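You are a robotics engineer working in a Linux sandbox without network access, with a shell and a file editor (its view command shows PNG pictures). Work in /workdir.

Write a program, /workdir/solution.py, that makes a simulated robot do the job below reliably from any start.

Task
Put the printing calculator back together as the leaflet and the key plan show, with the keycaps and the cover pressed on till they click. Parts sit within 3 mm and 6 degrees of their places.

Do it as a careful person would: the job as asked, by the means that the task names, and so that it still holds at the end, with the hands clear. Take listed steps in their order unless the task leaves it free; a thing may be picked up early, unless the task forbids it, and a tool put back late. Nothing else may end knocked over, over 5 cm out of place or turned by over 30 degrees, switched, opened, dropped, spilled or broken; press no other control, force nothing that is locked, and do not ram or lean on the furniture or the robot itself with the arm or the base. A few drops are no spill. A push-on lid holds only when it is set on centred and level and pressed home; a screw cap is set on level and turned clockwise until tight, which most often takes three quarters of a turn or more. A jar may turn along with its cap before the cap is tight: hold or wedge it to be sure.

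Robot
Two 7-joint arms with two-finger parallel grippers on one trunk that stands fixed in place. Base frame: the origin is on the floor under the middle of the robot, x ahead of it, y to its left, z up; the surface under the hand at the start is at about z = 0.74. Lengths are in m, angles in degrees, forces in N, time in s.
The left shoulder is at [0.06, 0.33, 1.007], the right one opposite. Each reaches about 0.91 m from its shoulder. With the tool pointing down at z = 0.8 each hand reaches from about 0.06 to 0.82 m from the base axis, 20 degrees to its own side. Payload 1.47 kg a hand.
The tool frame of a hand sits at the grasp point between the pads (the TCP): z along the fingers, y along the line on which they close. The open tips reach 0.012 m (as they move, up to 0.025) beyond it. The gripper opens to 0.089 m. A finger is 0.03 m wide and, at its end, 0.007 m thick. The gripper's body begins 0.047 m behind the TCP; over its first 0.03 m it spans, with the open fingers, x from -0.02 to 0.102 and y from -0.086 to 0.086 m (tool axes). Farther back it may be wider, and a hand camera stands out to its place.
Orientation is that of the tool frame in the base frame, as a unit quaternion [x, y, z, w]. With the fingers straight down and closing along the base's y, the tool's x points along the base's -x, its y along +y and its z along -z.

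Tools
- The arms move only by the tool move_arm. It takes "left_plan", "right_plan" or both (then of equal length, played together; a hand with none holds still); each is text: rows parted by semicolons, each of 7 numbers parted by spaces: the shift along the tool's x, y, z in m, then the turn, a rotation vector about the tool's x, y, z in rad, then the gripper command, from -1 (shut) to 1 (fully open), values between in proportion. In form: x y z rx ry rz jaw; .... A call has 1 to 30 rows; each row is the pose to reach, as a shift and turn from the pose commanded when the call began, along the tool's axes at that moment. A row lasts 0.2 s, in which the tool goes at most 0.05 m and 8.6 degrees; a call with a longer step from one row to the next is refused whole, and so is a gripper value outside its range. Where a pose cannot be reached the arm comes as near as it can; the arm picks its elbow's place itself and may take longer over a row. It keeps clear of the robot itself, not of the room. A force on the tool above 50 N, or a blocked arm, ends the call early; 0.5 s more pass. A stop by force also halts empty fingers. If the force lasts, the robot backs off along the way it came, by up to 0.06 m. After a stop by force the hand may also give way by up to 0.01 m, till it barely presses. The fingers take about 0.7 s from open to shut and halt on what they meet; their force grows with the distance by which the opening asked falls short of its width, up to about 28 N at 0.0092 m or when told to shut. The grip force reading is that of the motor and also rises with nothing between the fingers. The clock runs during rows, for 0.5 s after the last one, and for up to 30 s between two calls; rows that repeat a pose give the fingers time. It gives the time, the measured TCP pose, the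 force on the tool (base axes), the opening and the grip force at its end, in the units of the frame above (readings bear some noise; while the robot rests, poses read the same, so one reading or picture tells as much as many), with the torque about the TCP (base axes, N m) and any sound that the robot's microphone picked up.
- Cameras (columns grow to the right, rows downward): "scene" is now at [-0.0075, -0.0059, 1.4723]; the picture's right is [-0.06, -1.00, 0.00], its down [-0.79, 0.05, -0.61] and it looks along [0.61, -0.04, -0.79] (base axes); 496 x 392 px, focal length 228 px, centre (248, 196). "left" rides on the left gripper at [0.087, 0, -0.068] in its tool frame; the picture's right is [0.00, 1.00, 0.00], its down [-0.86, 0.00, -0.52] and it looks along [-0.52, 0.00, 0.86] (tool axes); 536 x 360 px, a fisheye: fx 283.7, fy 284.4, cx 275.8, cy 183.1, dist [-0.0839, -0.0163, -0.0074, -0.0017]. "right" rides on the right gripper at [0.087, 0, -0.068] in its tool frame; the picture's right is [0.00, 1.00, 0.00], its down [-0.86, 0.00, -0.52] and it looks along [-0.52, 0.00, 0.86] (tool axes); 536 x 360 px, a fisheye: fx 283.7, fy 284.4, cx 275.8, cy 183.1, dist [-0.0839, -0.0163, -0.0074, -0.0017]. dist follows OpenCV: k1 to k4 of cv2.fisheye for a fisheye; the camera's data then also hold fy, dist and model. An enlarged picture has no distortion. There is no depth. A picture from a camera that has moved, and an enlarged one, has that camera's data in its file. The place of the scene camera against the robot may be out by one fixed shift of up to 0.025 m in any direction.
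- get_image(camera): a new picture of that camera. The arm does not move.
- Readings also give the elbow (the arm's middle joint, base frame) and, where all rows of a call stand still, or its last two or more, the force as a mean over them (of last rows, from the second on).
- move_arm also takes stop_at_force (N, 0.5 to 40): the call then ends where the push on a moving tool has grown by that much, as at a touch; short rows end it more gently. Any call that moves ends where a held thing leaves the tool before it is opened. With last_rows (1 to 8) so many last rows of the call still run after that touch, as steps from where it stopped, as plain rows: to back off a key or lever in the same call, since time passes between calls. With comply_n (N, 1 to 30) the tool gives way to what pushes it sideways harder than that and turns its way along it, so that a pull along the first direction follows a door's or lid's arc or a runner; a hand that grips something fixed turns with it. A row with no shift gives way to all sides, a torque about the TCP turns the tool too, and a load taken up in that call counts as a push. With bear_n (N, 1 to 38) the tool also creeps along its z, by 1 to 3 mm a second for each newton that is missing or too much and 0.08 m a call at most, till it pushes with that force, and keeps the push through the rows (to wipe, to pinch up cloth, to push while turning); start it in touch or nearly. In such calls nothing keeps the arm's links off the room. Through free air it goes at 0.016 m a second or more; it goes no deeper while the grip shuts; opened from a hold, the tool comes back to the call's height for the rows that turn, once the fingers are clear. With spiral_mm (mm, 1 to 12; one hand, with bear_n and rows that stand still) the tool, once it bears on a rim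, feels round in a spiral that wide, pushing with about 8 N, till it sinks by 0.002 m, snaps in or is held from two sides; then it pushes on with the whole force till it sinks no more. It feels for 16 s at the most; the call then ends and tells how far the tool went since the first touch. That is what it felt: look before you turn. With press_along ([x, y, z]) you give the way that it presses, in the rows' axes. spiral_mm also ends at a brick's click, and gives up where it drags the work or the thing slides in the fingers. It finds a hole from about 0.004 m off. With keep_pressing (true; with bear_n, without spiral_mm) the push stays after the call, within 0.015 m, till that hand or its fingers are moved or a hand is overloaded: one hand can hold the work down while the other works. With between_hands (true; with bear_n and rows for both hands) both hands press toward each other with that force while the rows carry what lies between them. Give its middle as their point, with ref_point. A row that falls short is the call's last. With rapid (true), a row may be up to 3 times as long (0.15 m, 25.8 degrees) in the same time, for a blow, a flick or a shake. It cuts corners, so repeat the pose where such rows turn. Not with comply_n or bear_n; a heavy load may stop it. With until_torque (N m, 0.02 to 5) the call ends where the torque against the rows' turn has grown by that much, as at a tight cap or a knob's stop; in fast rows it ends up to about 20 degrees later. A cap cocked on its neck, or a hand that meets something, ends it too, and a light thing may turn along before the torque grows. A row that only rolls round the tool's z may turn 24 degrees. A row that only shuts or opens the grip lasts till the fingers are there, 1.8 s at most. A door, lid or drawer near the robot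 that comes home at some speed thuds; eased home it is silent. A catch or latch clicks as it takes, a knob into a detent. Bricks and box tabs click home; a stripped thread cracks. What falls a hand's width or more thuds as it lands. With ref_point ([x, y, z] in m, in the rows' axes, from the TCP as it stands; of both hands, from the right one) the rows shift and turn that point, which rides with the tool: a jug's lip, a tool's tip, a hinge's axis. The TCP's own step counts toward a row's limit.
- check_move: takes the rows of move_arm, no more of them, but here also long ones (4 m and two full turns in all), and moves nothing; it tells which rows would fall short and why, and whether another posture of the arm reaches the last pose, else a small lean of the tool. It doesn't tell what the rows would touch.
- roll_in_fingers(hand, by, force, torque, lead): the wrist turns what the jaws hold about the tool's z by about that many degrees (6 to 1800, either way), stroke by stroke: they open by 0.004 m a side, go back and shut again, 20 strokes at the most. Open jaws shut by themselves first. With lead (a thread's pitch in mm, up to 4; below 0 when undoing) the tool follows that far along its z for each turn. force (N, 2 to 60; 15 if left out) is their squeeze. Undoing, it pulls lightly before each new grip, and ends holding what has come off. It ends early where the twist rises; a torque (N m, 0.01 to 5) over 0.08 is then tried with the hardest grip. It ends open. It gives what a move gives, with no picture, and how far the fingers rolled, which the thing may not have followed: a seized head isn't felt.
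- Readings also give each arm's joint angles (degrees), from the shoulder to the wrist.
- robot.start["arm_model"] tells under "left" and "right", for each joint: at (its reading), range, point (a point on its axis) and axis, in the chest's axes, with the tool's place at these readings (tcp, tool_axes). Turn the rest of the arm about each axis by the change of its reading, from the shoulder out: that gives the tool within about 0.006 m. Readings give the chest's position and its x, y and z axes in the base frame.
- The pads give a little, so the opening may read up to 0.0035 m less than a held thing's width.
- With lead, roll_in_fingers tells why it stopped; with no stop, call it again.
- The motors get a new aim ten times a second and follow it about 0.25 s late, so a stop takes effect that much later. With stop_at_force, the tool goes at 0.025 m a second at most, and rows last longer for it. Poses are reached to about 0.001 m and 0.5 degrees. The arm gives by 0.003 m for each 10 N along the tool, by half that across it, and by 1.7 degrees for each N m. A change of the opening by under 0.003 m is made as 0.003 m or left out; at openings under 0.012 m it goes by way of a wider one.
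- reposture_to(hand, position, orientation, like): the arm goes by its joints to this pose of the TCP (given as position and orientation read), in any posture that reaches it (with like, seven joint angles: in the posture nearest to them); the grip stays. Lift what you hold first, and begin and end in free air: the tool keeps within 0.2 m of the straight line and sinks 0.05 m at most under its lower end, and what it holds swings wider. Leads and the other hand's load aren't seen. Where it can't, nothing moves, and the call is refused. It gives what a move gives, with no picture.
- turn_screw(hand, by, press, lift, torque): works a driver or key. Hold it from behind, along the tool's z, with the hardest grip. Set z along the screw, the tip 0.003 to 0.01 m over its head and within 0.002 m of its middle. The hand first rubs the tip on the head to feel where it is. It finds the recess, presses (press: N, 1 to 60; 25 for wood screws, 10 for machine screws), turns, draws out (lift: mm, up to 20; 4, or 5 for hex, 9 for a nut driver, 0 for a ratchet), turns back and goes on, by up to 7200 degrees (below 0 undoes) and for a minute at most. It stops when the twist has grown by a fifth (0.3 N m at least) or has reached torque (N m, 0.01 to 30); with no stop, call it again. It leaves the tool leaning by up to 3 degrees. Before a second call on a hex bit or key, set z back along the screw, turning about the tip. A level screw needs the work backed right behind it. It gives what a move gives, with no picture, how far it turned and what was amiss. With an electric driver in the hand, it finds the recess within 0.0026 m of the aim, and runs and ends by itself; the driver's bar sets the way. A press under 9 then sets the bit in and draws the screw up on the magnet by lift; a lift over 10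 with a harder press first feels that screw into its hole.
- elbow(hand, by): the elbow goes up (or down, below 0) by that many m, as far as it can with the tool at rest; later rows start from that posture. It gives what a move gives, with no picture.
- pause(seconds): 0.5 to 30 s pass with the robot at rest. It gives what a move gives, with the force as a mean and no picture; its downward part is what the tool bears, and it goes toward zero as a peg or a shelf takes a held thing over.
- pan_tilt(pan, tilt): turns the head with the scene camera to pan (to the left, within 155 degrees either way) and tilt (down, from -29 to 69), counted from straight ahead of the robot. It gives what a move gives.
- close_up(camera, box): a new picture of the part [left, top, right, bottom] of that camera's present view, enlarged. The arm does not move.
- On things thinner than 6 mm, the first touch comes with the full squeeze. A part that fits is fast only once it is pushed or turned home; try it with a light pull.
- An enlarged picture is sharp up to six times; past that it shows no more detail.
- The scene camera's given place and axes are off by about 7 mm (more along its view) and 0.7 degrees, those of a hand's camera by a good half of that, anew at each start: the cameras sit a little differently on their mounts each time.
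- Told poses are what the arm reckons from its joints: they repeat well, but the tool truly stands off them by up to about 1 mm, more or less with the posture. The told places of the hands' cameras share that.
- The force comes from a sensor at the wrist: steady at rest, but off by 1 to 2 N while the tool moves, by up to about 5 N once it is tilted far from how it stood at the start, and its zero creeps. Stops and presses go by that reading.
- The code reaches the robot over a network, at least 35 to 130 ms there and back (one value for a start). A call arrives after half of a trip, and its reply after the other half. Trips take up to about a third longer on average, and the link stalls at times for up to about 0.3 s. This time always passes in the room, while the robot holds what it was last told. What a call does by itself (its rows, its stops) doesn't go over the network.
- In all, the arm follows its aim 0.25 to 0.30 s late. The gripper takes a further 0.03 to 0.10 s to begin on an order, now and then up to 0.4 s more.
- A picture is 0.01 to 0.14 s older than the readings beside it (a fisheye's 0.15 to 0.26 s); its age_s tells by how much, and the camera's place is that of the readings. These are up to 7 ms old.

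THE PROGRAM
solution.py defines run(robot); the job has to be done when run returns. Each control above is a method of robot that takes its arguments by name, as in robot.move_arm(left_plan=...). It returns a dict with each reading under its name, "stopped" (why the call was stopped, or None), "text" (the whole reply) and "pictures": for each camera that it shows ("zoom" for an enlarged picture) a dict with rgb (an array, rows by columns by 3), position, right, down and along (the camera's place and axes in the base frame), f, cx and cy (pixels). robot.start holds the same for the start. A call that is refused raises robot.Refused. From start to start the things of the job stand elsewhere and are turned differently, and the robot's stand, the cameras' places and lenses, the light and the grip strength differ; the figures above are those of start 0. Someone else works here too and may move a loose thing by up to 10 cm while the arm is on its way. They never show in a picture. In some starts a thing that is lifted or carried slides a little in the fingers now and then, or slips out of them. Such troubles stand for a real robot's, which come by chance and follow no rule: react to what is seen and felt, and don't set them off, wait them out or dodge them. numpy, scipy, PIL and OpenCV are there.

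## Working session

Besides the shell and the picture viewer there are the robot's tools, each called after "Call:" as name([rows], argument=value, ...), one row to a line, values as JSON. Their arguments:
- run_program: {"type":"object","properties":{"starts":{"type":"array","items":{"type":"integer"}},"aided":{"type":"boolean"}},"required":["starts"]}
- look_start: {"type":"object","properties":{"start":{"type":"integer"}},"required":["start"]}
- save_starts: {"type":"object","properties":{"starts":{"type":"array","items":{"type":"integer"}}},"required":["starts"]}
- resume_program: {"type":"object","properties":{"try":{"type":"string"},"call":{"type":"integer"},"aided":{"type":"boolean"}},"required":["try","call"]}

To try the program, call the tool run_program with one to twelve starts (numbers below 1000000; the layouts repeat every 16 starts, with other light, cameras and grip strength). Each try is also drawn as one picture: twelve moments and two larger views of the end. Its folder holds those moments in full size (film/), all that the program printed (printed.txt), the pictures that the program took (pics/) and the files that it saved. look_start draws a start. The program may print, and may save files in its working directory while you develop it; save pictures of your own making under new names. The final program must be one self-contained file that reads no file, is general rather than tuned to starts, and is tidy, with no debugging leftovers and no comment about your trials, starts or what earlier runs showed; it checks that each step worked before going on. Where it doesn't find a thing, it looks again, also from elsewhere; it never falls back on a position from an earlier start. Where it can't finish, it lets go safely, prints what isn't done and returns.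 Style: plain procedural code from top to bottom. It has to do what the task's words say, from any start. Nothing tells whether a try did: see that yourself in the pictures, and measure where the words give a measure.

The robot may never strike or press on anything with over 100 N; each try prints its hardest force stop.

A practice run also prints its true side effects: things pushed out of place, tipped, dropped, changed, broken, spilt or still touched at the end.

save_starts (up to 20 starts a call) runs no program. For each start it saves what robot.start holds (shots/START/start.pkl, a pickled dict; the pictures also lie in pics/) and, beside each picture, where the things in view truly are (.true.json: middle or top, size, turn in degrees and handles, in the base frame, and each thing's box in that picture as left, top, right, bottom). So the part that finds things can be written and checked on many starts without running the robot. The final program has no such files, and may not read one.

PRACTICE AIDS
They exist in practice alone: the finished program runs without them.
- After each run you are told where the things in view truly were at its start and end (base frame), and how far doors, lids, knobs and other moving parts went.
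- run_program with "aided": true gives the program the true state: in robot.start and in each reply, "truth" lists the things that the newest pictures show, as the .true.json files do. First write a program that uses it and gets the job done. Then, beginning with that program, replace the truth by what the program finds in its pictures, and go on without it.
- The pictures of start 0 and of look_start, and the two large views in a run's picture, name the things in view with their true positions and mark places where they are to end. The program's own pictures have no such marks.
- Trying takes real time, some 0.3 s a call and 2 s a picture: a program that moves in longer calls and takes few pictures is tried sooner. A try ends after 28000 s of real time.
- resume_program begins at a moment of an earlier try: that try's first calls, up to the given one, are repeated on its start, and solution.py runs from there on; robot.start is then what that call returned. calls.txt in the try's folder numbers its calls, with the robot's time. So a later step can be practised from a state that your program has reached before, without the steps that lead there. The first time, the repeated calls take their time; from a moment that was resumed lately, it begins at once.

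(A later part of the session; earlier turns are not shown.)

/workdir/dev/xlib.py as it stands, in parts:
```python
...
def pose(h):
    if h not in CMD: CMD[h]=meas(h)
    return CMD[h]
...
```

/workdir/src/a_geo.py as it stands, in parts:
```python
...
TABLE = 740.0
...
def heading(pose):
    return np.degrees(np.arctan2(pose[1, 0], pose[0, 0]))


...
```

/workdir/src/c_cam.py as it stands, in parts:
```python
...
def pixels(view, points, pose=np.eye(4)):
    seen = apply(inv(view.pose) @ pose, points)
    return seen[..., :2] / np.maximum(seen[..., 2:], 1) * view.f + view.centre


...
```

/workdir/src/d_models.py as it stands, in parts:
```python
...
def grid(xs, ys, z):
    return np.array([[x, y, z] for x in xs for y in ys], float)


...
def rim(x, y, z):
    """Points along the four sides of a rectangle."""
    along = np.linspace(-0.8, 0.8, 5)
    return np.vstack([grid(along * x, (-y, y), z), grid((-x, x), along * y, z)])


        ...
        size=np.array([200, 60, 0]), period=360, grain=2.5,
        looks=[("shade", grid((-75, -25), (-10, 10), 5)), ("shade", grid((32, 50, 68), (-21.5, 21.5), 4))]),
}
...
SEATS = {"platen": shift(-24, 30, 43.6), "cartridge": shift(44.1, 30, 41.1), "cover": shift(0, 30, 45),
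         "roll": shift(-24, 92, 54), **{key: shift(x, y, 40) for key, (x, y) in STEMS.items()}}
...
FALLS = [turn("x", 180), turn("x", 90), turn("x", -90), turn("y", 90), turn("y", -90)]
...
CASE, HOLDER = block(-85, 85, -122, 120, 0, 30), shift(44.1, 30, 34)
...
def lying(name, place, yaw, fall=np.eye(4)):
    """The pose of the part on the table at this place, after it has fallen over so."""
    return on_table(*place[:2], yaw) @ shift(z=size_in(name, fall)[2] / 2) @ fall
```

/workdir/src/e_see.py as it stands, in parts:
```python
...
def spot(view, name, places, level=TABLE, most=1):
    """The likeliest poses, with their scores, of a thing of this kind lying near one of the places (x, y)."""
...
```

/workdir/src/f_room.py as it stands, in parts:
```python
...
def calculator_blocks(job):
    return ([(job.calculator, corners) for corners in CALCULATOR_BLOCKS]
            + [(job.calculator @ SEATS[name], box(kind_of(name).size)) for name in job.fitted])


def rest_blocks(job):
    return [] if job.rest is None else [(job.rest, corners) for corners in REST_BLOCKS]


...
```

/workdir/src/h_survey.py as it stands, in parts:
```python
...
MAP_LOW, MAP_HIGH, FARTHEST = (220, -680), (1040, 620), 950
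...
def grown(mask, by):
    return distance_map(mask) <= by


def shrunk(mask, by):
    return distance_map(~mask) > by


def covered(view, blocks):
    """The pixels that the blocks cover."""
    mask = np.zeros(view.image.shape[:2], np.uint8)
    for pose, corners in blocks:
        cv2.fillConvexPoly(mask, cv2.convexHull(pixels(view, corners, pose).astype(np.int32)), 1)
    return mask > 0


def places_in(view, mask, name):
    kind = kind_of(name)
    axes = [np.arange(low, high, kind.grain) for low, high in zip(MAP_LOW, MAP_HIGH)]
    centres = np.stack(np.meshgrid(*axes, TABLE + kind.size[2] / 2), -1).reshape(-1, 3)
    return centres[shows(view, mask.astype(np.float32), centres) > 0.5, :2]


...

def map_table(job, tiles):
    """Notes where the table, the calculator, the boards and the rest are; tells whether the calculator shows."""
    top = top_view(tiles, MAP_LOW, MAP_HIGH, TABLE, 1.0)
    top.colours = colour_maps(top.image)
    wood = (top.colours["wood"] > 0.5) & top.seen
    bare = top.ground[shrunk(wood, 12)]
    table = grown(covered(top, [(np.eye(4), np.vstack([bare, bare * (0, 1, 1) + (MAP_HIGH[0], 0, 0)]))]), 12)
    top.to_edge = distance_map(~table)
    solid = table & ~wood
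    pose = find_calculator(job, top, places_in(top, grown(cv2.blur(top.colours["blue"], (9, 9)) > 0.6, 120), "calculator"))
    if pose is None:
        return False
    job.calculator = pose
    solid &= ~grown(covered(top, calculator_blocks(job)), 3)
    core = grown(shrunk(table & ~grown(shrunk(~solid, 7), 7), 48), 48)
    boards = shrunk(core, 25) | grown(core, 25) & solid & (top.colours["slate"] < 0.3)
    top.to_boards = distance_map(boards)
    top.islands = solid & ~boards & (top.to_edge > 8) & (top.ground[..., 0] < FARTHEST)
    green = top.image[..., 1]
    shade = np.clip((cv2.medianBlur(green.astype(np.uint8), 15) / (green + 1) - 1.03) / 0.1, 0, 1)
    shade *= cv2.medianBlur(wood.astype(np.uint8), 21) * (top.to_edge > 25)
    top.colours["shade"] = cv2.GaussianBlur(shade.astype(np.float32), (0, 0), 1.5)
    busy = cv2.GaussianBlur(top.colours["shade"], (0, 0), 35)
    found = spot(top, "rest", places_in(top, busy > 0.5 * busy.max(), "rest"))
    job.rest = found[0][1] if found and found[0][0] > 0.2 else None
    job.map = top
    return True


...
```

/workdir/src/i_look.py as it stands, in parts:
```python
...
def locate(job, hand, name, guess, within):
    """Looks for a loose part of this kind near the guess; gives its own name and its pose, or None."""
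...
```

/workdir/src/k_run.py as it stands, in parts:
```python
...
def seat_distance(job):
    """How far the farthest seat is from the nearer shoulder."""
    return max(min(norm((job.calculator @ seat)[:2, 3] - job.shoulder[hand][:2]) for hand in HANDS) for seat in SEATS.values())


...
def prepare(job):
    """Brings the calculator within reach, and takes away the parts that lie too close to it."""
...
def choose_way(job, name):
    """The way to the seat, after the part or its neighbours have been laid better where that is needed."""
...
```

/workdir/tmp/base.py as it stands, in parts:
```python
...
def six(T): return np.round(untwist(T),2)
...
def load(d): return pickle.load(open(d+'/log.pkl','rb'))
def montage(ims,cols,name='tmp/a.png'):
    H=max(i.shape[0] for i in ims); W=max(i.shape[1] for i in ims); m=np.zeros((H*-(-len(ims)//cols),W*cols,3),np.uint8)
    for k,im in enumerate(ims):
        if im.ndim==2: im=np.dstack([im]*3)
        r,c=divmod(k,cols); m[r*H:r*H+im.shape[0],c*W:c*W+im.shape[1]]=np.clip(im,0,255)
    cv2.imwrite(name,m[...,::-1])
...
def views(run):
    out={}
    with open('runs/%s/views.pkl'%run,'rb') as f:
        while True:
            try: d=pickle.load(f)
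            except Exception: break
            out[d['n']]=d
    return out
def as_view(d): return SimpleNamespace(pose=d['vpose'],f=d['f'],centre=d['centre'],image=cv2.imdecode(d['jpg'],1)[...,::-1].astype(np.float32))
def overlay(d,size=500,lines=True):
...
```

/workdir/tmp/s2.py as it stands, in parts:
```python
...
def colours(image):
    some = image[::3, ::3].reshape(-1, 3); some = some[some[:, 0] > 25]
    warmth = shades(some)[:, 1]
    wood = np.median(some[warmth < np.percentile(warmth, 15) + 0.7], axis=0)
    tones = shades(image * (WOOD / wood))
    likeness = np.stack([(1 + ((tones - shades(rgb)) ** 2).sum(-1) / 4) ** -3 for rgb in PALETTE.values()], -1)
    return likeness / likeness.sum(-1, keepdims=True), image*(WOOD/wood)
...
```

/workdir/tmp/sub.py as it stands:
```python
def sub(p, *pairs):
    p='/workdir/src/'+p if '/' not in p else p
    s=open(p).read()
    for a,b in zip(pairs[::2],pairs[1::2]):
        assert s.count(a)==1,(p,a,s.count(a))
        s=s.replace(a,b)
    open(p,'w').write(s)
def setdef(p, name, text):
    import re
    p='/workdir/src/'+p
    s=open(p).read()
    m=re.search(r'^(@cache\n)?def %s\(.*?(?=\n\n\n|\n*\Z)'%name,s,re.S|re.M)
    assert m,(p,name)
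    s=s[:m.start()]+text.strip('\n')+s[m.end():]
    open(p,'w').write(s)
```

```bash
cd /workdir
cat > tmp/p2.py <<'EOF'
exec(open('/workdir/tmp/base.py').read())
def lean(t): return np.degrees(np.arccos(min(1,-t[2,2])))
def carry(job,way):
    if way is None: print('   no carry'); return False
    print('   carry',way.name,way.hand,'%.1f'%way.cost,way.start[:2,3].round(),way.goal[:2,3].round(),round(lean(way.goal@way.grip.pose)))
    job.loose[way.name]=way.goal; return True
def go(*a): return True
def survey(job): return True
def measure_calculator(*a): return True
def grasp(job,way):
    print('   drag',way.hand,way.cost,lean(way.start@way.grip.pose)); job.calculator=way.goal@inv(HOLDER); return False
def loadjob(n):
    job=pickle.load(open('runs/014_start%d/job.pkl'%n,'rb'))
    job.map.to_boards=job.map.to_boards.astype(np.float32); job.map.to_edge=job.map.to_edge.astype(np.float32)
    job.failed=[]; job.silent=[]
    return job
if __name__=='__main__':
  for n in map(int,sys.argv[1:]):
    job=loadjob(n)
    out=[];t0=time.time()
    print(n,seat_distance(job),len(job.loose))
    prepare(job)
    print('   prepared %.0fs'%(time.time()-t0))
    for name in SEATS:
        if name not in job.loose: out.append(name+':missing'); job.fitted.append(name); continue
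        way=choose_way(job,name)
        if way is None: out.append(name[:4]+':NONE')
        else: out.append('%s:%s%.0f/%.0f'%(name[:4],way.hand[0],way.cost,lean(way.goal@way.grip.pose)))
        del job.loose[name]; job.fitted.append(name)
    print(n,'%.0fs'%(time.time()-t0),' '.join(out),flush=True)
EOF
(timeout 500 python tmp/p2.py 16 17 18 19 20 21 > tmp/o1.txt 2>&1 &) ; timeout 500 python tmp/p2.py 22 23 24 25 26 27 > tmp/o2.txt 2>&1; sleep 5; cat tmp/o1.txt tmp/o2.txt
```

```text
16 682.7188999998207 16
   prepared 1s
16 1s plat:r3/0 cart:r1/0 cove:r1/0 roll:r1/0 7:l2/0 8:l3/0 9:l4/0 4:l1/0 5:l3/0 6:l3/0 1:l2/0 2:l3/0 3:l3/0 0:l1/0 00:l3/0 .:l4/0
17 669.0576909087158 16
   prepared 0s
17 1s plat:r1/0 cart:r0/0 cove:r1/0 roll:r0/0 7:r1/0 8:r3/0 9:l3/0 4:l1/0 5:l4/0 6:l3/0 1:l2/0 2:l3/0 3:l3/0 0:l1/0 00:r3/0 .:r4/0
18 709.1655405239923 16
   prepared 0s
   direct 8.390571735174209 aside 4.852707231797599 tumbled False
   carry 9 left 4.9 [808. 148.] [520. 220.] 20
18 3s plat:r1/0 cart:l4/10 cove:r2/0 roll:r2/5 7:l1/0 8:l4/0 9:l3/0 4:l1/0 5:l3/0 6:l3/0 1:l2/0 2:l3/0 3:l3/0 0:l2/0 00:l3/0 .:l7/10
19 724.9651539826823 16
   prepared 0s
   direct inf aside 1.1819519794466846 tumbled False
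   carry 7 left 1.2 [652. 317.] [ 500. -120.] 0
   direct 7.380941355753949 aside 4.635577846897513 tumbled False
   carry 00 left 4.6 [808. 132.] [520. 220.] 20
19 4s plat:r3/15 cart:l1/0 cove:r3/10 roll:l2/5 7:l1/0 8:l3/0 9:l3/0 4:l2/0 5:l3/0 6:l3/0 1:l2/0 2:l3/0 3:l3/0 0:l1/0 00:l3/0 .:l3/0
20 780.780386521095 16
   prepared 0s
   direct 7.957671572894682 aside 7.350389243290114 tumbled False
   carry platen right 7.4 [ 841. -266.] [ 580. -480.] 20
   direct 7.547239909979238 aside 7.440810901037631 tumbled False
   carry 4 left 7.4 [865. 111.] [560.  60.] 30
   direct 7.101774926430283 aside 3.5136795035080644 tumbled False
   carry 00 left 3.5 [772.  72.] [560.  80.] 10
20 5s plat:r2/15 cart:r1/0 cove:r3/0 roll:r3/20 7:r1/0 8:l5/10 9:l5/10 4:l1/0 5:l4/0 6:l5/0 1:l2/0 2:l3/0 3:l3/0 0:l1/0 00:l3/0 .:r3/0
21 666.3396004754295 16
   prepared 0s
21 1s plat:r1/0 cart:r1/0 cove:r1/0 roll:r0/0 7:l0/0 8:l3/0 9:r3/0 4:l1/0 5:r3/0 6:l3/0 1:r1/0 2:l4/0 3:l3/0 0:l1/0 00:l3/0 .:l3/0
22 867.6532986944328 16
draw near [-167.65    0.      0.  ] ['00', '2', '4', '8', '0', '9']
   carry 00 right 0.9 [ 635. -122.] [540. 140.] 0
   carry 2 left 0.6 [677.  -9.] [600. 300.] 0
   carry 4 left 0.1 [584.  11.] [680. 260.] 0
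   carry 8 left 0.0 [590.  56.] [560. 360.] 0
   carry 0 left 0.1 [663.  84.] [660. 340.] 0
   carry 9 right 0.0 [ 664. -174.] [ 560. -300.] 0
   drag right 4.878623682847621 19.971541512366706
   prepared 2s
22 2s plat:r1/0 cart:r7/20 cove:r1/0 roll:r1/0 7:l5/10 8:l3/0 9:r3/0 4:l2/0 5:l3/0 6:l3/0 1:l2/0 2:l3/0 3:l4/0 0:l1/0 00:l3/0 .:l3/0
23 621.6232230907278 16
   prepared 0s
   direct inf aside 2.9812648878961214 tumbled False
   carry roll right 3.0 [ 712. -305.] [ 600. -240.] 10
23 3s plat:r1/0 cart:r1/0 cove:r1/0 roll:r0/0 7:l1/0 8:l3/0 9:l3/0 4:r2/0 5:l3/0 6:l3/0 1:l2/0 2:l3/0 3:r4/0 0:l1/0 00:l3/0 .:l3/0
24 652.6200702355582 16
   prepared 0s
24 1s plat:r2/0 cart:r0/0 cove:r1/0 roll:r1/0 7:l2/0 8:l3/0 9:l3/0 4:l2/0 5:l4/0 6:r3/0 1:l1/0 2:r3/0 3:l4/0 0:l2/0 00:l3/0 .:l3/0
25 600.0902731092166 16
   prepared 0s
25 1s plat:r1/0 cart:r1/0 cove:r1/0 roll:r0/0 7:l0/0 8:l3/0 9:l3/0 4:l2/0 5:l3/0 6:l3/0 1:l1/0 2:l3/0 3:l4/0 0:l1/0 00:l3/0 .:l4/0
26 598.2249392470615 16
   prepared 0s
   direct 8.261823048834042 aside 0.20584896702849642 tumbled False
   carry 2 left 0.2 [459. 273.] [480.  20.] 0
26 3s plat:r1/0 cart:r0/0 cove:r1/0 roll:r0/0 7:r2/0 8:r3/0 9:r3/0 4:r2/0 5:r4/0 6:l5/0 1:r2/0 2:r3/0 3:r3/0 0:r3/0 00:r4/0 .:r6/10
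27 697.4506209786338 16
   carry 2 left 4.7 [751.  11.] [600. 140.] 20
   prepared 1s
27 1s plat:r1/0 cart:r2/0 cove:r5/10 roll:r1/0 7:l0/0 8:l3/0 9:l3/0 4:l3/0 5:l3/0 6:l3/0 1:l1/0 2:l3/0 3:l3/0 0:l1/0 00:l3/0 .:l3/0
```

```bash
cd /workdir; cat > tmp/l2.py <<'EOF'
exec(open('/workdir/tmp/p2.py').read().split("if __name__")[0])
run,ns=sys.argv[1].split(':'); V=views(run); job=loadjob(int(run.split('start')[1]))
job.loose={}
ims=[]
def snap(tag,view,pose,extra=None):
    d=dict(V[n]); d['pose']=pose; d['tag']=tag; ims.append(overlay(d,380))
def own_gripper(*a): return []
for n in map(int,ns.split(',')):
    d=V[n]; v=as_view(d)
    close_up=lambda *a: v
    name=d['tag'].split()[1]; guess=d['extra'] if d['extra'] is not None else d['pose']
    t0=time.time(); r=locate(job,'left',name,guess,20)
    print(n,d['tag'],'->',r and (r[0],six(r[1])),'%.1fs'%(time.time()-t0))
montage(ims,4)
EOF
python - <<'EOF'
exec(open('/workdir/tmp/base.py').read())
V=views('014_start21'); print([(n,d['tag']) for n,d in V.items() if n>60][:25])
V=views('014_start26'); print([(n,d['tag']) for n,d in V.items()][:25])
EOF
timeout 300 python tmp/l2.py 014_start21:67,68,69,70,71,72
```

```text
[(61, 'held 7'), (62, 'calc'), (63, 'calc'), (64, 'seated 7'), (65, 'locate 8'), (66, 'map'), (67, 'locate 1'), (68, 'locate 7'), (69, 'locate 7'), (70, 'locate 8'), (71, 'locate 4'), (72, 'locate 4'), (73, 'sweep'), (74, 'locate 1'), (75, 'locate 1'), (76, 'locate .'), (77, 'locate 5'), (78, 'locate .'), (79, 'locate .'), (80, 'locate .'), (81, 'locate .'), (82, 'locate .'), (83, 'locate .'), (84, 'sweep'), (85, 'locate .')]
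[(1, 'map'), (2, 'locate roll'), (3, 'locate cartridge'), (4, 'locate cover'), (5, 'locate platen'), (6, 'locate 4'), (7, 'locate 3'), (8, 'locate 9'), (9, 'locate 00'), (10, 'locate 7'), (11, 'locate 8'), (12, 'locate 1'), (13, 'locate .'), (14, 'locate 6'), (15, 'locate 5'), (16, 'locate 0'), (17, 'locate 2'), (18, 'locate platen'), (19, 'held platen'), (20, 'calc'), (21, 'held platen'), (22, 'calc'), (23, 'calc'), (24, 'seated platen'), (25, 'locate cartridge')]Traceback (most recent call last):
  File "/workdir/tmp/l2.py", line 12, in <module>
    t0=time.time(); r=locate(job,'left',name,guess,20)
                      ~~~~~~^^^^^^^^^^^^^^^^^^^^^^^^^^
  File "src/i_look.py", line 109, in locate
    pose, share = fit_loose(view, name, guess, found[0][1], own_gripper(job, hand) + obstacles(job))
                  ~~~~~~~~~^^^^^^^^^^^^^^^^^^^^^^^^^^^^^^^^^^^^^^^^^^^^^^^^^^^^^^^^^^^^^^^^^^^^^^^^^
  File "src/i_look.py", line 82, in fit_loose
    fallen = [lying(name, pose[:3, 3], heading(pose), fall) for pose in upright for fall in FALLS * (kind.size.max() < 40)]
                                                                                            ~~~~~~^~~~~~~~~~~~~~~~~~~~~~~~
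TypeError: can't multiply sequence by non-int of type 'numpy.bool'
```

```bash
cd /workdir; python - <<'EOF'
exec(open('tmp/sub.py').read())
sub('i_look.py','''    fallen = [lying(name, pose[:3, 3], heading(pose), fall) for pose in upright for fall in FALLS * (kind.size.max() < 40)]
''','''    falls = FALLS if kind.size.max() < 40 else []
    fallen = [lying(name, pose[:3, 3], heading(pose), fall) for pose in upright for fall in falls]
''')
EOF
timeout 300 python tmp/l2.py 014_start21:67,68,69,70,71,72,74,75,76,77,78,79
```

```text
   located 1 score 0.62 share 0.43 [ 760.35 -127.9   747.5     0.     -0.   -108.19] off [ 0.04 -0.01 -0.  ] up [-0.  0.  1.]
   read 1 0.42 facing 1.00
67 locate 1 -> None 0.3s
   located 7 score 0.66 share 0.28 [ 761.21 -128.38  747.5     0.      0.     79.18] off [0.01 0.03 0.01] up [0. 0. 1.]
   read 7 0.46 facing 0.80
68 locate 7 -> None 0.3s
   located 7 score 0.63 share 0.49 [ 759.43 -128.31  747.54   -0.      0.   -100.56] off [-0.   -0.    0.02] up [ 0. -0.  1.]
   read 7 0.01 facing 0.82
69 locate 7 -> None 0.3s
   located 8 score 1.04 share 1.00 [382.92 334.51 747.45   0.    -0.   159.24] off [-0.   -0.   -0.03] up [ 0. -0.  1.]
   read socket 0.99 facing -1.00
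70 locate 8 -> ('8', array([ 382.92,  334.51,  747.45,  102.26, -148.13,   -0.  ])) 0.1s
   located 4 score 1.04 share 1.00 [382.77 334.11 747.77   0.    -0.02 159.14] off [-0.08 -0.01  0.11] up [ 0. -0.  1.]
   read socket 0.98 facing -0.80
71 locate 4 -> ('4', array([ 382.77,  334.11,  747.77,  -32.59, -177.02,   -0.02])) 0.1s
   located 4 score 1.03 share 0.98 [ 383.23  334.28  747.79   -0.     -0.01 -110.44] off [ 0.06 -0.08  0.14] up [0. 0. 1.]
   read socket 0.95 facing -0.82
72 locate 4 -> ('4', array([383.23, 334.28, 747.79, 177.14, -31.94,   0.01])) 0.1s
   located 1 score 0.64 share 0.48 [ 759.96 -127.89  747.5    -0.     -0.     72.3 ] off [ 0.19 -0.05  0.01] up [ 0. -0.  1.]
   read 1 0.45 facing 1.00
74 locate 1 -> None 0.3s
   located 1 score 0.68 share 0.22 [ 758.64 -128.38  747.53    0.     -0.   -120.36] off [ 2.22 -1.32  0.01] up [0. 0. 1.]
   read 1 0.50 facing 0.80
75 locate 1 -> None 0.3s
   located . score 0.67 share 0.23 [ 758.68 -135.37  747.52   -0.01   -0.01   83.26] off [0.21 1.07 0.01] up [-0. -0.  1.]
   read . 0.34 facing 0.83
76 locate . -> None 0.3s
   located 5 score 1.02 share 1.00 [536.5   32.   747.62  -0.02  -0.05 137.6 ] off [0.01 0.   0.06] up [-0. -0.  1.]
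   read 5 0.99 facing 1.00
77 locate 5 -> ('5', array([536.5 ,  32.  , 747.62,  -0.02,  -0.05, 137.6 ])) 0.1s
   located . score 0.41 share 0.49 [ 767.75  -85.64  747.5    -0.     -0.   -100.1 ] off [0.01 0.01 0.  ] up [ 0. -0.  1.]
   read . 0.31 facing 1.00
78 locate . -> None 0.3s
   located . score 0.60 share 0.16 [765.11 -88.87 747.5   -0.     0.   -96.72] off [ 1.96 -1.52  0.01] up [-0. -0.  1.]
   read . 0.09 facing 0.79
79 locate . -> None 0.3s
```

View /workdir/tmp/a.png

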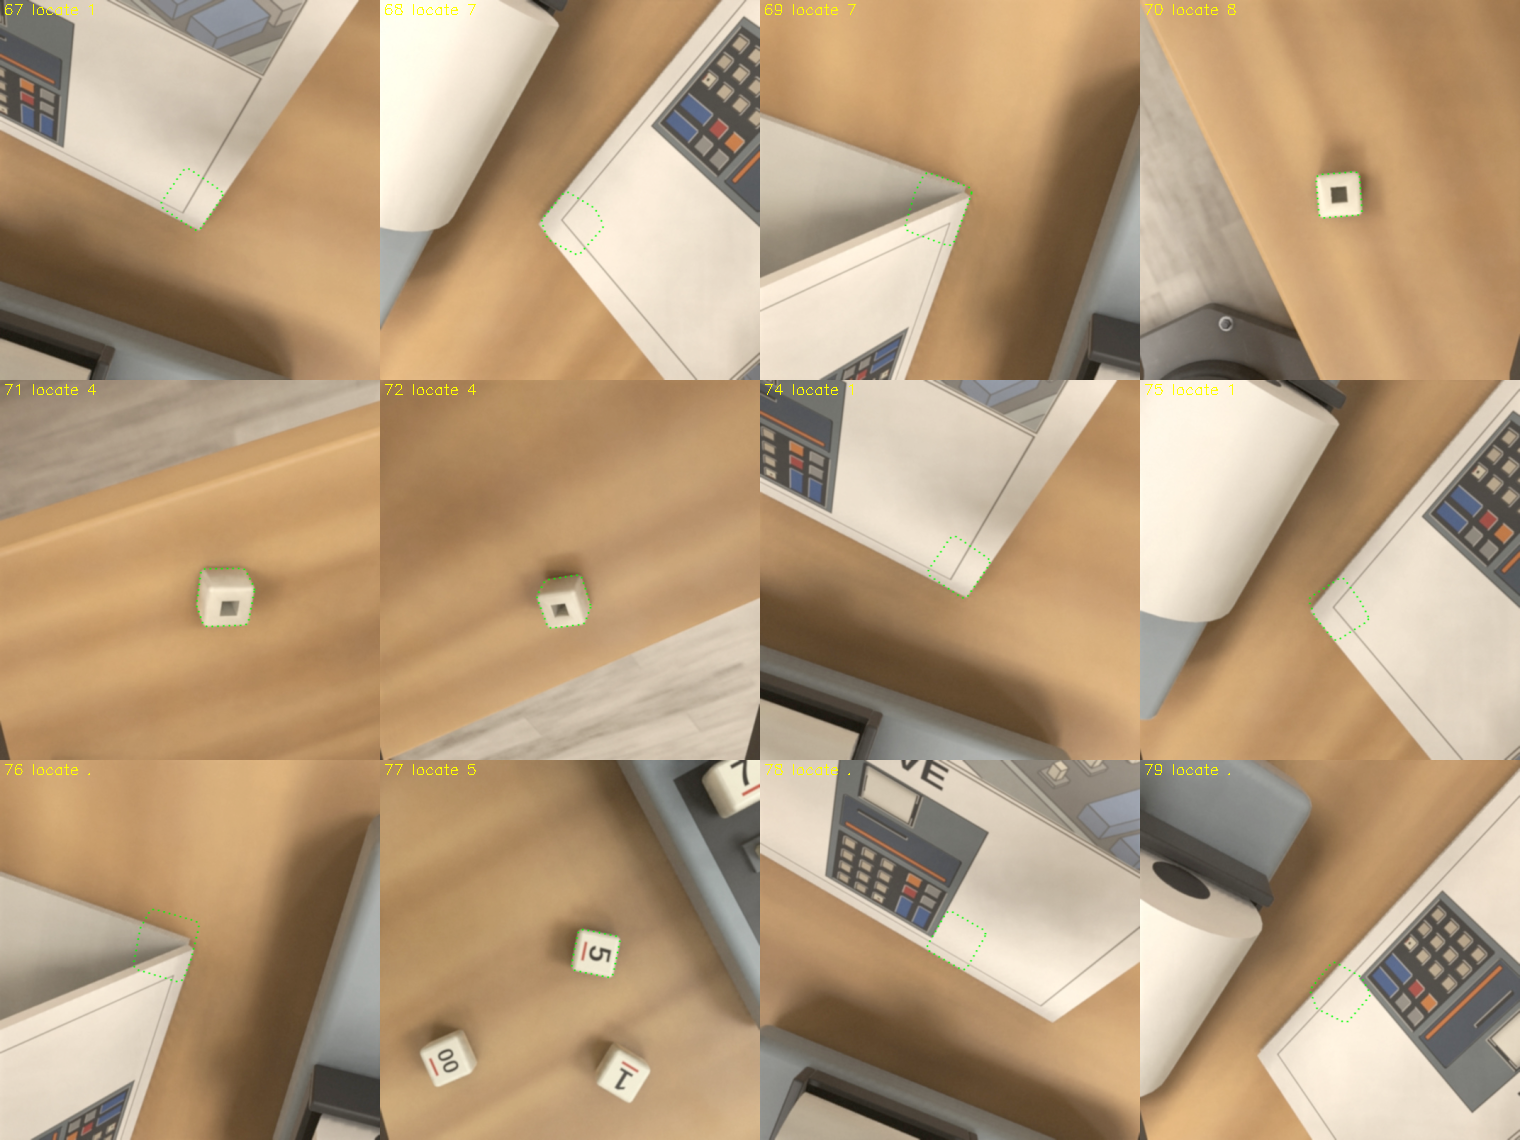

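```bash
cd /workdir; cat > tmp/r2.py <<'EOF'
exec(open('/workdir/tmp/p2.py').read().split("if __name__")[0])
def P(*a): pass
ims=[]
def maps():
    for s in range(16,28):
        V=views('014_start%d'%s); ms=[d for d in V.values() if d['tag']=='map']
        yield s,ms[0]
        if len(ms)>1 and '-a' in sys.argv: yield s,ms[-1]
for s,d in maps():
    job=loadjob(s); v=as_view(d); old=job.rest
    x, y = np.meshgrid(np.arange(MAP_LOW[0], MAP_HIGH[0], 1.) + .5, np.arange(MAP_HIGH[1], MAP_LOW[1], -1.) - .5)
    v.ground=np.stack([x,y,np.full_like(x,TABLE)],-1); v.seen=v.image.sum(-1)>10
    top_view=lambda *a: v
    find_calculator=lambda *a: d['pose']
    job.fitted=[]
    t0=time.time(); map_table(job,None)
    im=np.clip(255*(v.image/255)**0.8,0,255).astype(np.uint8).copy()
    im[...,2]=np.maximum(im[...,2],(v.colours['shade']*255).astype(np.uint8))
    for p,c in rest_blocks(job): cv2.polylines(im,[cv2.convexHull(pixels(v,c,p).astype(np.int32))],True,(0,255,0),1)
    print(s,job.rest is not None and six(job.rest),six(old),'%.1fs'%(time.time()-t0))
    c=pixels(v,(job.rest if job.rest is not None else old)[:3,3]); im=cv2.getRectSubPix(im,(370,370),(float(c[0]),float(c[1])))
    im=np.ascontiguousarray(np.rot90(im)); cv2.putText(im,str(s),(3,20),0,0.7,(255,255,0),2); ims.append(im)
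montage(ims,4)
EOF
timeout 300 python tmp/r2.py
```

```text
16 [ 517.5  -267.5   740.      0.      0.    -84.62] [ 520.   -265.    740.      0.      0.    -87.02] 1.3s
17 [ 540.   -350.    740.     -0.     -0.    -91.81] [ 540.   -350.    740.     -0.     -0.    -91.81] 1.2s
18 [ 587.5 -252.5  740.    -0.    -0.   -94.2] [ 587.5 -252.5  740.    -0.    -0.   -94.2] 1.2s
19 [ 590.   -202.5   740.      0.      0.    -89.41] [ 590.   -202.5   740.      0.      0.    -89.41] 1.3s
20 [ 637.5  -300.    740.      0.      0.    -89.41] [ 637.5  -300.    740.      0.      0.    -89.41] 1.0s
21 [ 490.   -347.5   740.     -0.     -0.    -91.81] [ 490.   -347.5   740.     -0.     -0.    -91.81] 1.2s
22 [ 637.5  -300.    740.      0.      0.    -89.41] [ 637.5  -300.    740.      0.      0.    -89.41] 1.1s
23 [ 490.   -297.5   740.     -0.     -0.    -91.81] [ 490.   -300.    740.      0.      0.    -89.41] 1.2s
24 [ 497.5 -295.   740.    -0.    -0.   -94.2] [ 497.5 -295.   740.    -0.    -0.   -94.2] 1.2s
25 [ 437.5  -250.    740.      0.      0.    -89.41] [ 437.5  -250.    740.      0.      0.    -89.41] 0.8s
26 [ 430.   -272.5   740.      0.      0.    -89.41] [ 427.5  -272.5   740.      0.      0.    -87.02] 0.7s
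27 [ 505.   -330.    740.      0.      0.    -55.89] [ 505.   -330.    740.      0.      0.    -55.89] 1.4s
```

View /workdir/tmp/a.png

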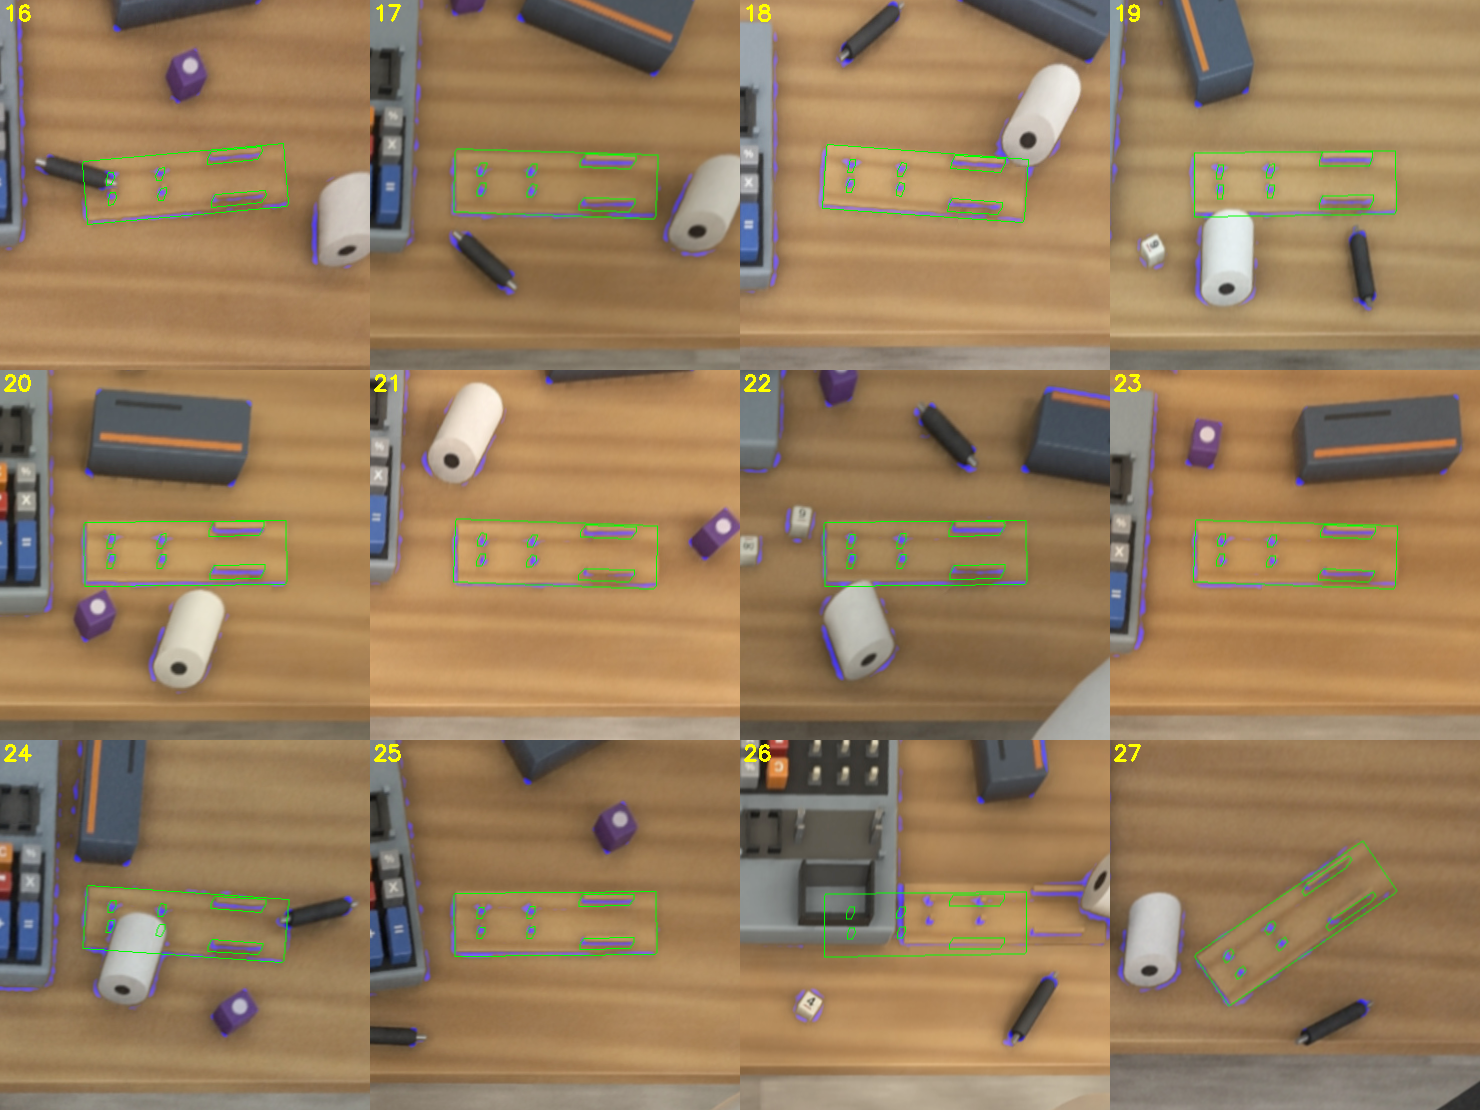

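```bash
cd /workdir; python - <<'EOF'
exec(open('tmp/sub.py').read())
sub('h_survey.py','''    green = top.image[..., 1]
    shade = np.clip((cv2.medianBlur(green.astype(np.uint8), 15) / (green + 1) - 1.03) / 0.1, 0, 1)
    shade *= cv2.medianBlur(wood.astype(np.uint8), 21) * (top.to_edge > 25)
    top.colours["shade"] = cv2.GaussianBlur(shade.astype(np.float32), (0, 0), 1.5)
    busy = cv2.GaussianBlur(top.colours["shade"], (0, 0), 35)
    found = spot(top, "rest", places_in(top, busy > 0.5 * busy.max(), "rest"))
    job.rest = found[0][1] if found and found[0][0] > 0.2 else None
    job.map = top
''','''    job.map, job.rest = top, find_rest(top, solid | ~table | covered(top, calculator_blocks(job)))
''','''def map_table(job, tiles):''','''def find_rest(top, taken):
    """The pose of the wooden rest, which shows by the shaded sides of its pegs and rails; None if it doesn't."""
    green = top.image[..., 1]
    shade = np.clip((cv2.medianBlur(green.astype(np.uint8), 15) / (green + 1) - 1.03) / 0.1, 0, 1)
    shade *= ~grown(shrunk(taken, 4), 12) & (top.to_edge > 25)
    top.colours["shade"] = cv2.GaussianBlur(shade.astype(np.float32), (0, 0), 1.5)
    busy = cv2.GaussianBlur(top.colours["shade"], (0, 0), 35)
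    found = spot(top, "rest", places_in(top, busy > 0.5 * busy.max(), "rest"))
    P("   rest", found and found[0][0])  # DBG
    return found[0][1] if found and found[0][0] > 0.15 else None


def map_table(job, tiles):''')
sub('d_models.py','''("shade", grid((32, 50, 68), (-21.5, 21.5), 4))]),''','''("shade", grid((32, 50, 68), (-21.5, 21.5), 4)),
               ("wood", rim(92, 24, 4))]),''')
EOF
sed -i 's/^def P(\*a): pass/def P(*a): print(*a,end=" ")/' tmp/r2.py
timeout 300 python tmp/r2.py -a
```

```text
   rest 0.4287300165582293 16 [ 517.5  -267.5   740.      0.      0.    -84.62] [ 520.   -265.    740.      0.      0.    -87.02] 1.5s
   rest 0.7471667994434961 17 [ 540.   -350.    740.     -0.     -0.    -91.81] [ 540.   -350.    740.     -0.     -0.    -91.81] 1.5s
   rest 0.7715867956305534 17 [ 540.   -350.    740.     -0.     -0.    -91.81] [ 540.   -350.    740.     -0.     -0.    -91.81] 1.5s
   rest 0.8026866266466851 18 [ 587.5 -252.5  740.    -0.    -0.   -94.2] [ 587.5 -252.5  740.    -0.    -0.   -94.2] 1.4s
   rest 0.1344445623556869 18 False [ 587.5 -252.5  740.    -0.    -0.   -94.2] 1.0s
   rest 0.814474427067532 19 [ 590.   -202.5   740.      0.      0.    -89.41] [ 590.   -202.5   740.      0.      0.    -89.41] 1.4s
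   rest 0.7874064689528435 19 [ 590.   -202.5   740.      0.      0.    -89.41] [ 590.   -202.5   740.      0.      0.    -89.41] 1.4s
   rest 0.8210649672336684 20 [ 637.5  -300.    740.      0.      0.    -89.41] [ 637.5  -300.    740.      0.      0.    -89.41] 1.4s
   rest 0.8285588185720244 20 [ 637.5  -300.    740.      0.      0.    -89.41] [ 637.5  -300.    740.      0.      0.    -89.41] 1.4s
   rest 0.6649822222348379 21 [ 490.   -347.5   740.     -0.     -0.    -91.81] [ 490.   -347.5   740.     -0.     -0.    -91.81] 1.4s
   rest 0.6547650164104225 21 [ 490.   -347.5   740.     -0.     -0.    -91.81] [ 490.   -347.5   740.     -0.     -0.    -91.81] 1.3s
   rest 0.7370372041463334 22 [ 637.5  -300.    740.      0.      0.    -89.41] [ 637.5  -300.    740.      0.      0.    -89.41] 1.6s
   rest 0.7063024084474271 22 [ 640.   -300.    740.     -0.     -0.    -91.81] [ 637.5  -300.    740.      0.      0.    -89.41] 1.4s
   rest 0.6827813735345257 23 [ 490.   -297.5   740.     -0.     -0.    -91.81] [ 490.   -300.    740.      0.      0.    -89.41] 1.4s
   rest 0.6860883530179157 23 [ 490.   -297.5   740.     -0.     -0.    -91.81] [ 490.   -300.    740.      0.      0.    -89.41] 1.4s
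   rest 0.2516673171426376 24 [ 497.5 -295.   740.    -0.    -0.   -94.2] [ 497.5 -295.   740.    -0.    -0.   -94.2] 1.3s
   rest 0.6972339650393626 24 [ 497.5 -295.   740.    -0.    -0.   -94.2] [ 497.5 -295.   740.    -0.    -0.   -94.2] 1.4s
   rest 0.6996155913798153 25 [ 437.5  -250.    740.      0.      0.    -89.41] [ 437.5  -250.    740.      0.      0.    -89.41] 1.3s
   rest 0.6484466188728955 25 [ 437.5  -250.    740.      0.      0.    -89.41] [ 437.5  -250.    740.      0.      0.    -89.41] 1.2s
   rest [] 26 False [ 427.5  -272.5   740.      0.      0.    -87.02] 0.7s
   rest [] 26 False [ 427.5  -272.5   740.      0.      0.    -87.02] 0.6s
   rest 0.46374071393407207 27 [ 505.   -330.    740.      0.      0.    -55.89] [ 505.   -330.    740.      0.      0.    -55.89] 1.5s
   rest 0.47636347970472936 27 [ 505.   -330.    740.      0.      0.    -55.89] [ 505.   -330.    740.      0.      0.    -55.89] 1.4s
```

View /workdir/tmp/a.png

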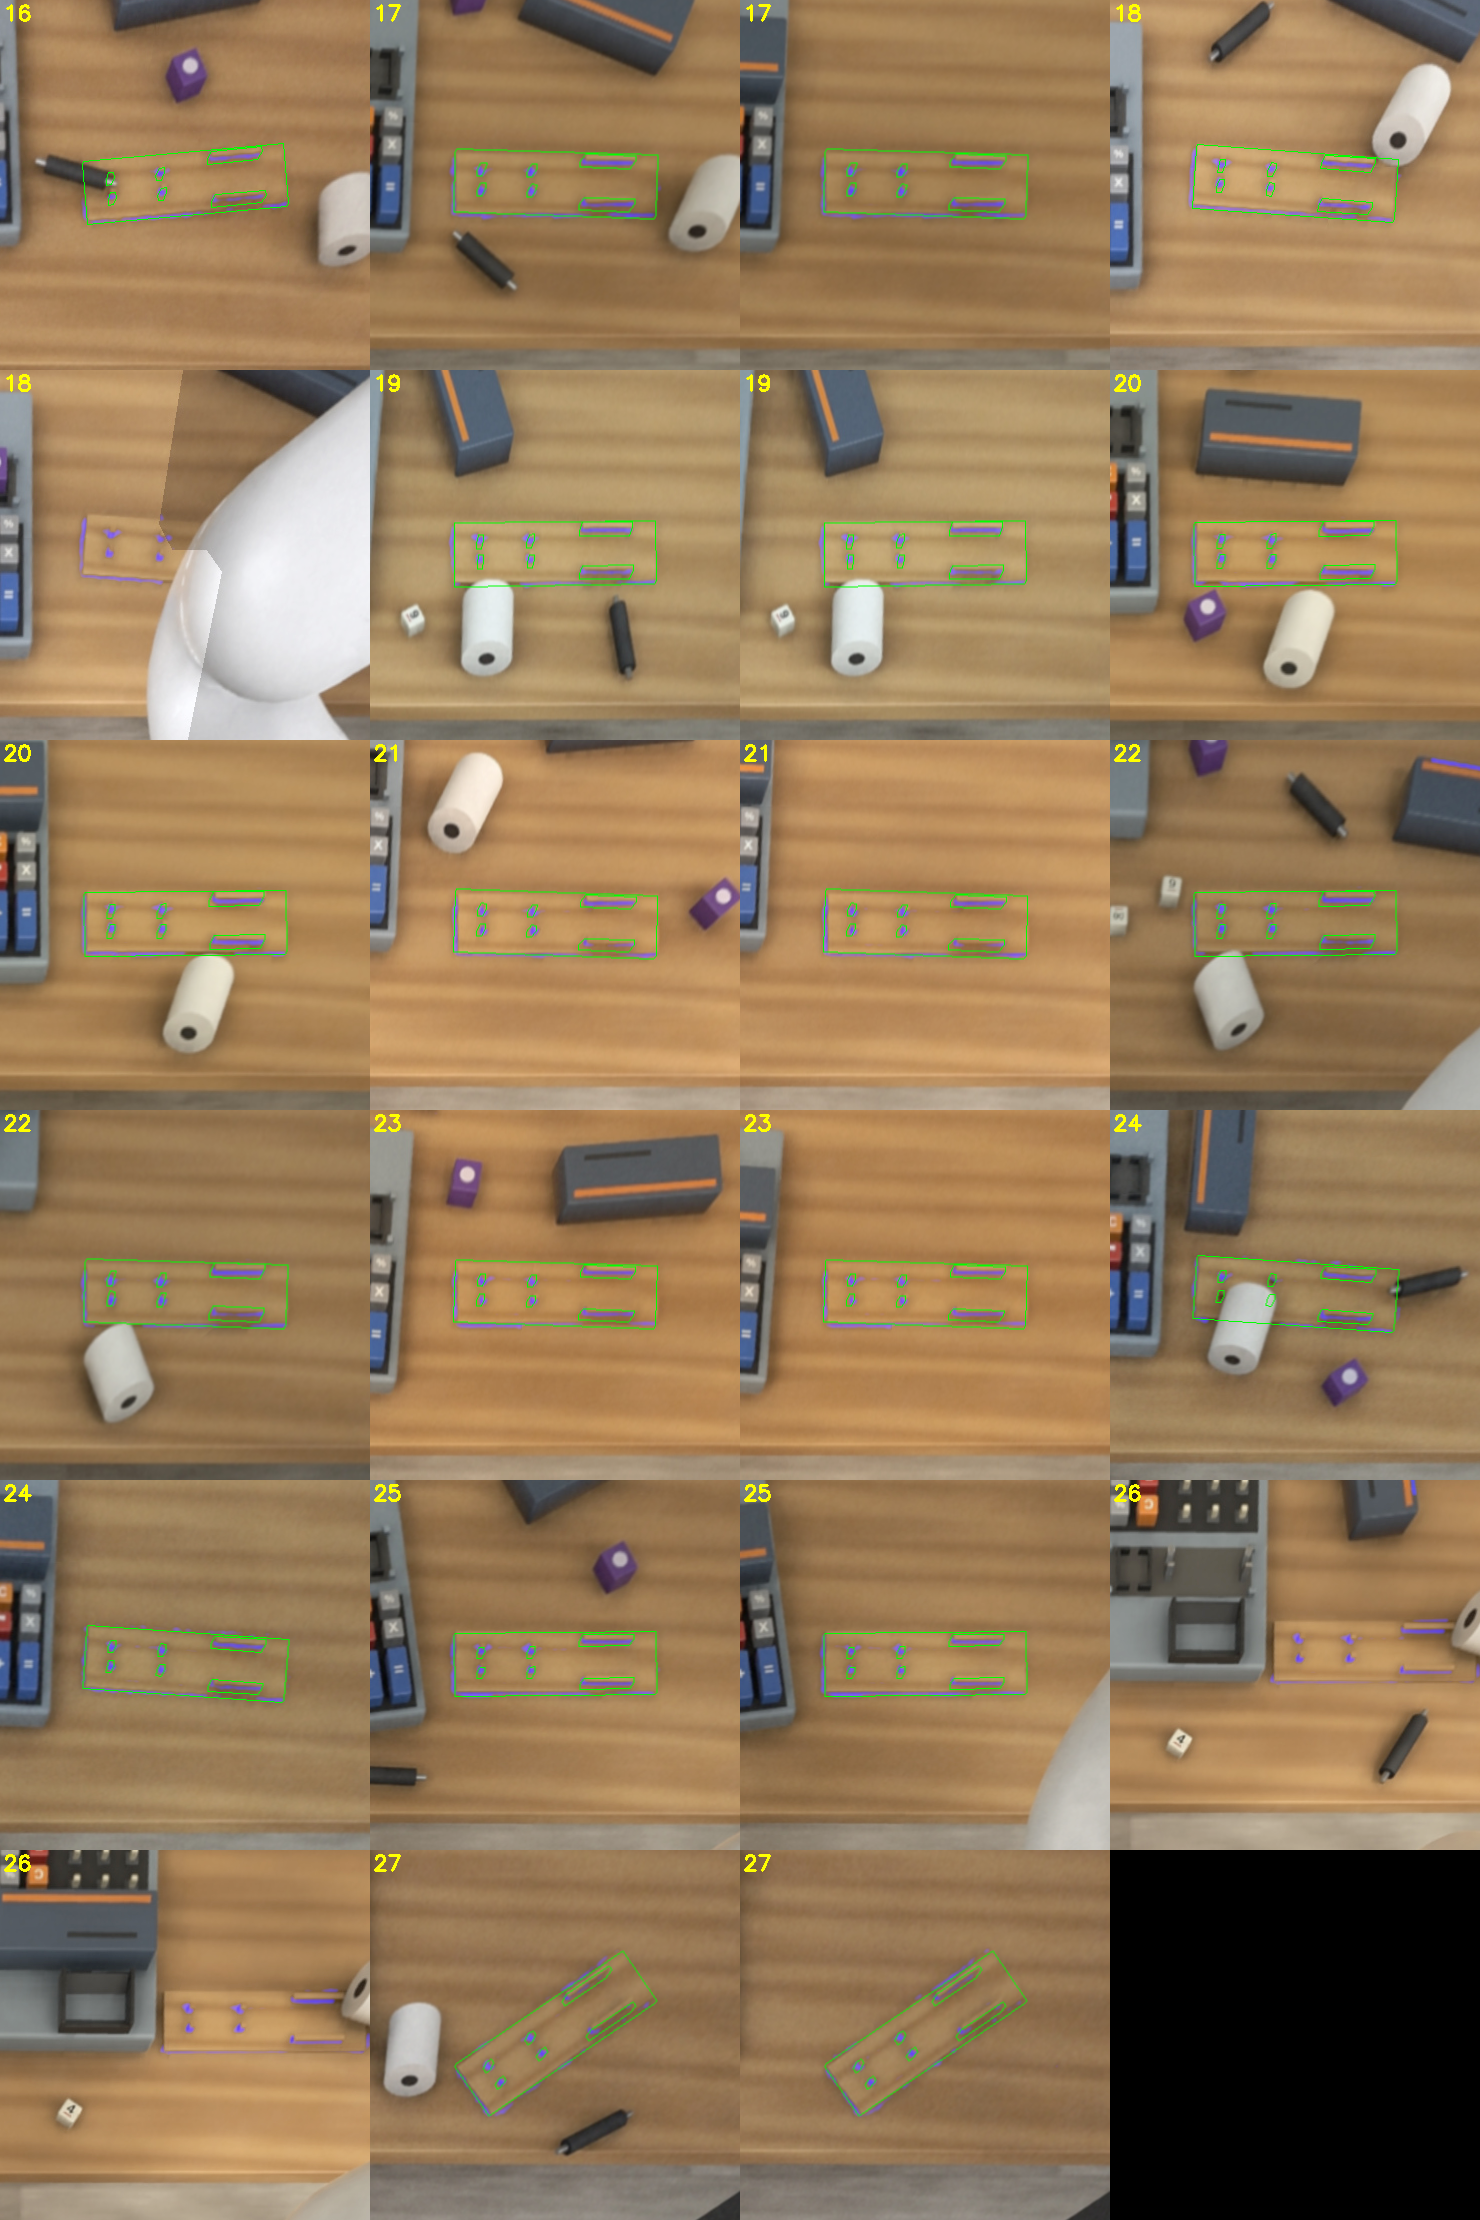

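```bash
cd /workdir; cat > tmp/r3.py <<'EOF'
exec(open('/workdir/tmp/p2.py').read().split("if __name__")[0])
ims=[]
for s in (26,24,27):
    V=views('014_start%d'%s); d=[d for d in V.values() if d['tag']=='map'][0]
    job=loadjob(s); v=as_view(d); old=job.rest
    x, y = np.meshgrid(np.arange(MAP_LOW[0], MAP_HIGH[0], 1.) + .5, np.arange(MAP_HIGH[1], MAP_LOW[1], -1.) - .5)
    v.ground=np.stack([x,y,np.full_like(x,TABLE)],-1); v.seen=v.image.sum(-1)>10
    top_view=lambda *a: v
    find_calculator=lambda *a: d['pose']
    job.fitted=[]
    map_table(job,None)
    im=np.clip(255*(v.image/255)**0.8,0,255).astype(np.uint8).copy()
    im[...,2]=np.maximum(im[...,2],(v.colours['shade']*255).astype(np.uint8))
    busy = cv2.GaussianBlur(v.colours["shade"], (0, 0), 35); print(busy.max(), np.unravel_index(busy.argmax(),busy.shape))
    ims.append(cv2.resize(np.rot90(im),None,fx=.6,fy=.6,interpolation=cv2.INTER_AREA)); ims.append(cv2.resize(np.rot90(busy/busy.max()*255),None,fx=.6,fy=.6))
montage(ims,2)
EOF
timeout 300 python tmp/r3.py
```

```text
   rest []
0.16385256 (np.int64(1299), np.int64(819))
   rest 0.2516673171426376
0.07372624 (np.int64(959), np.int64(275))
   rest 0.46374071393407207
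0.07713171 (np.int64(899), np.int64(246))
```

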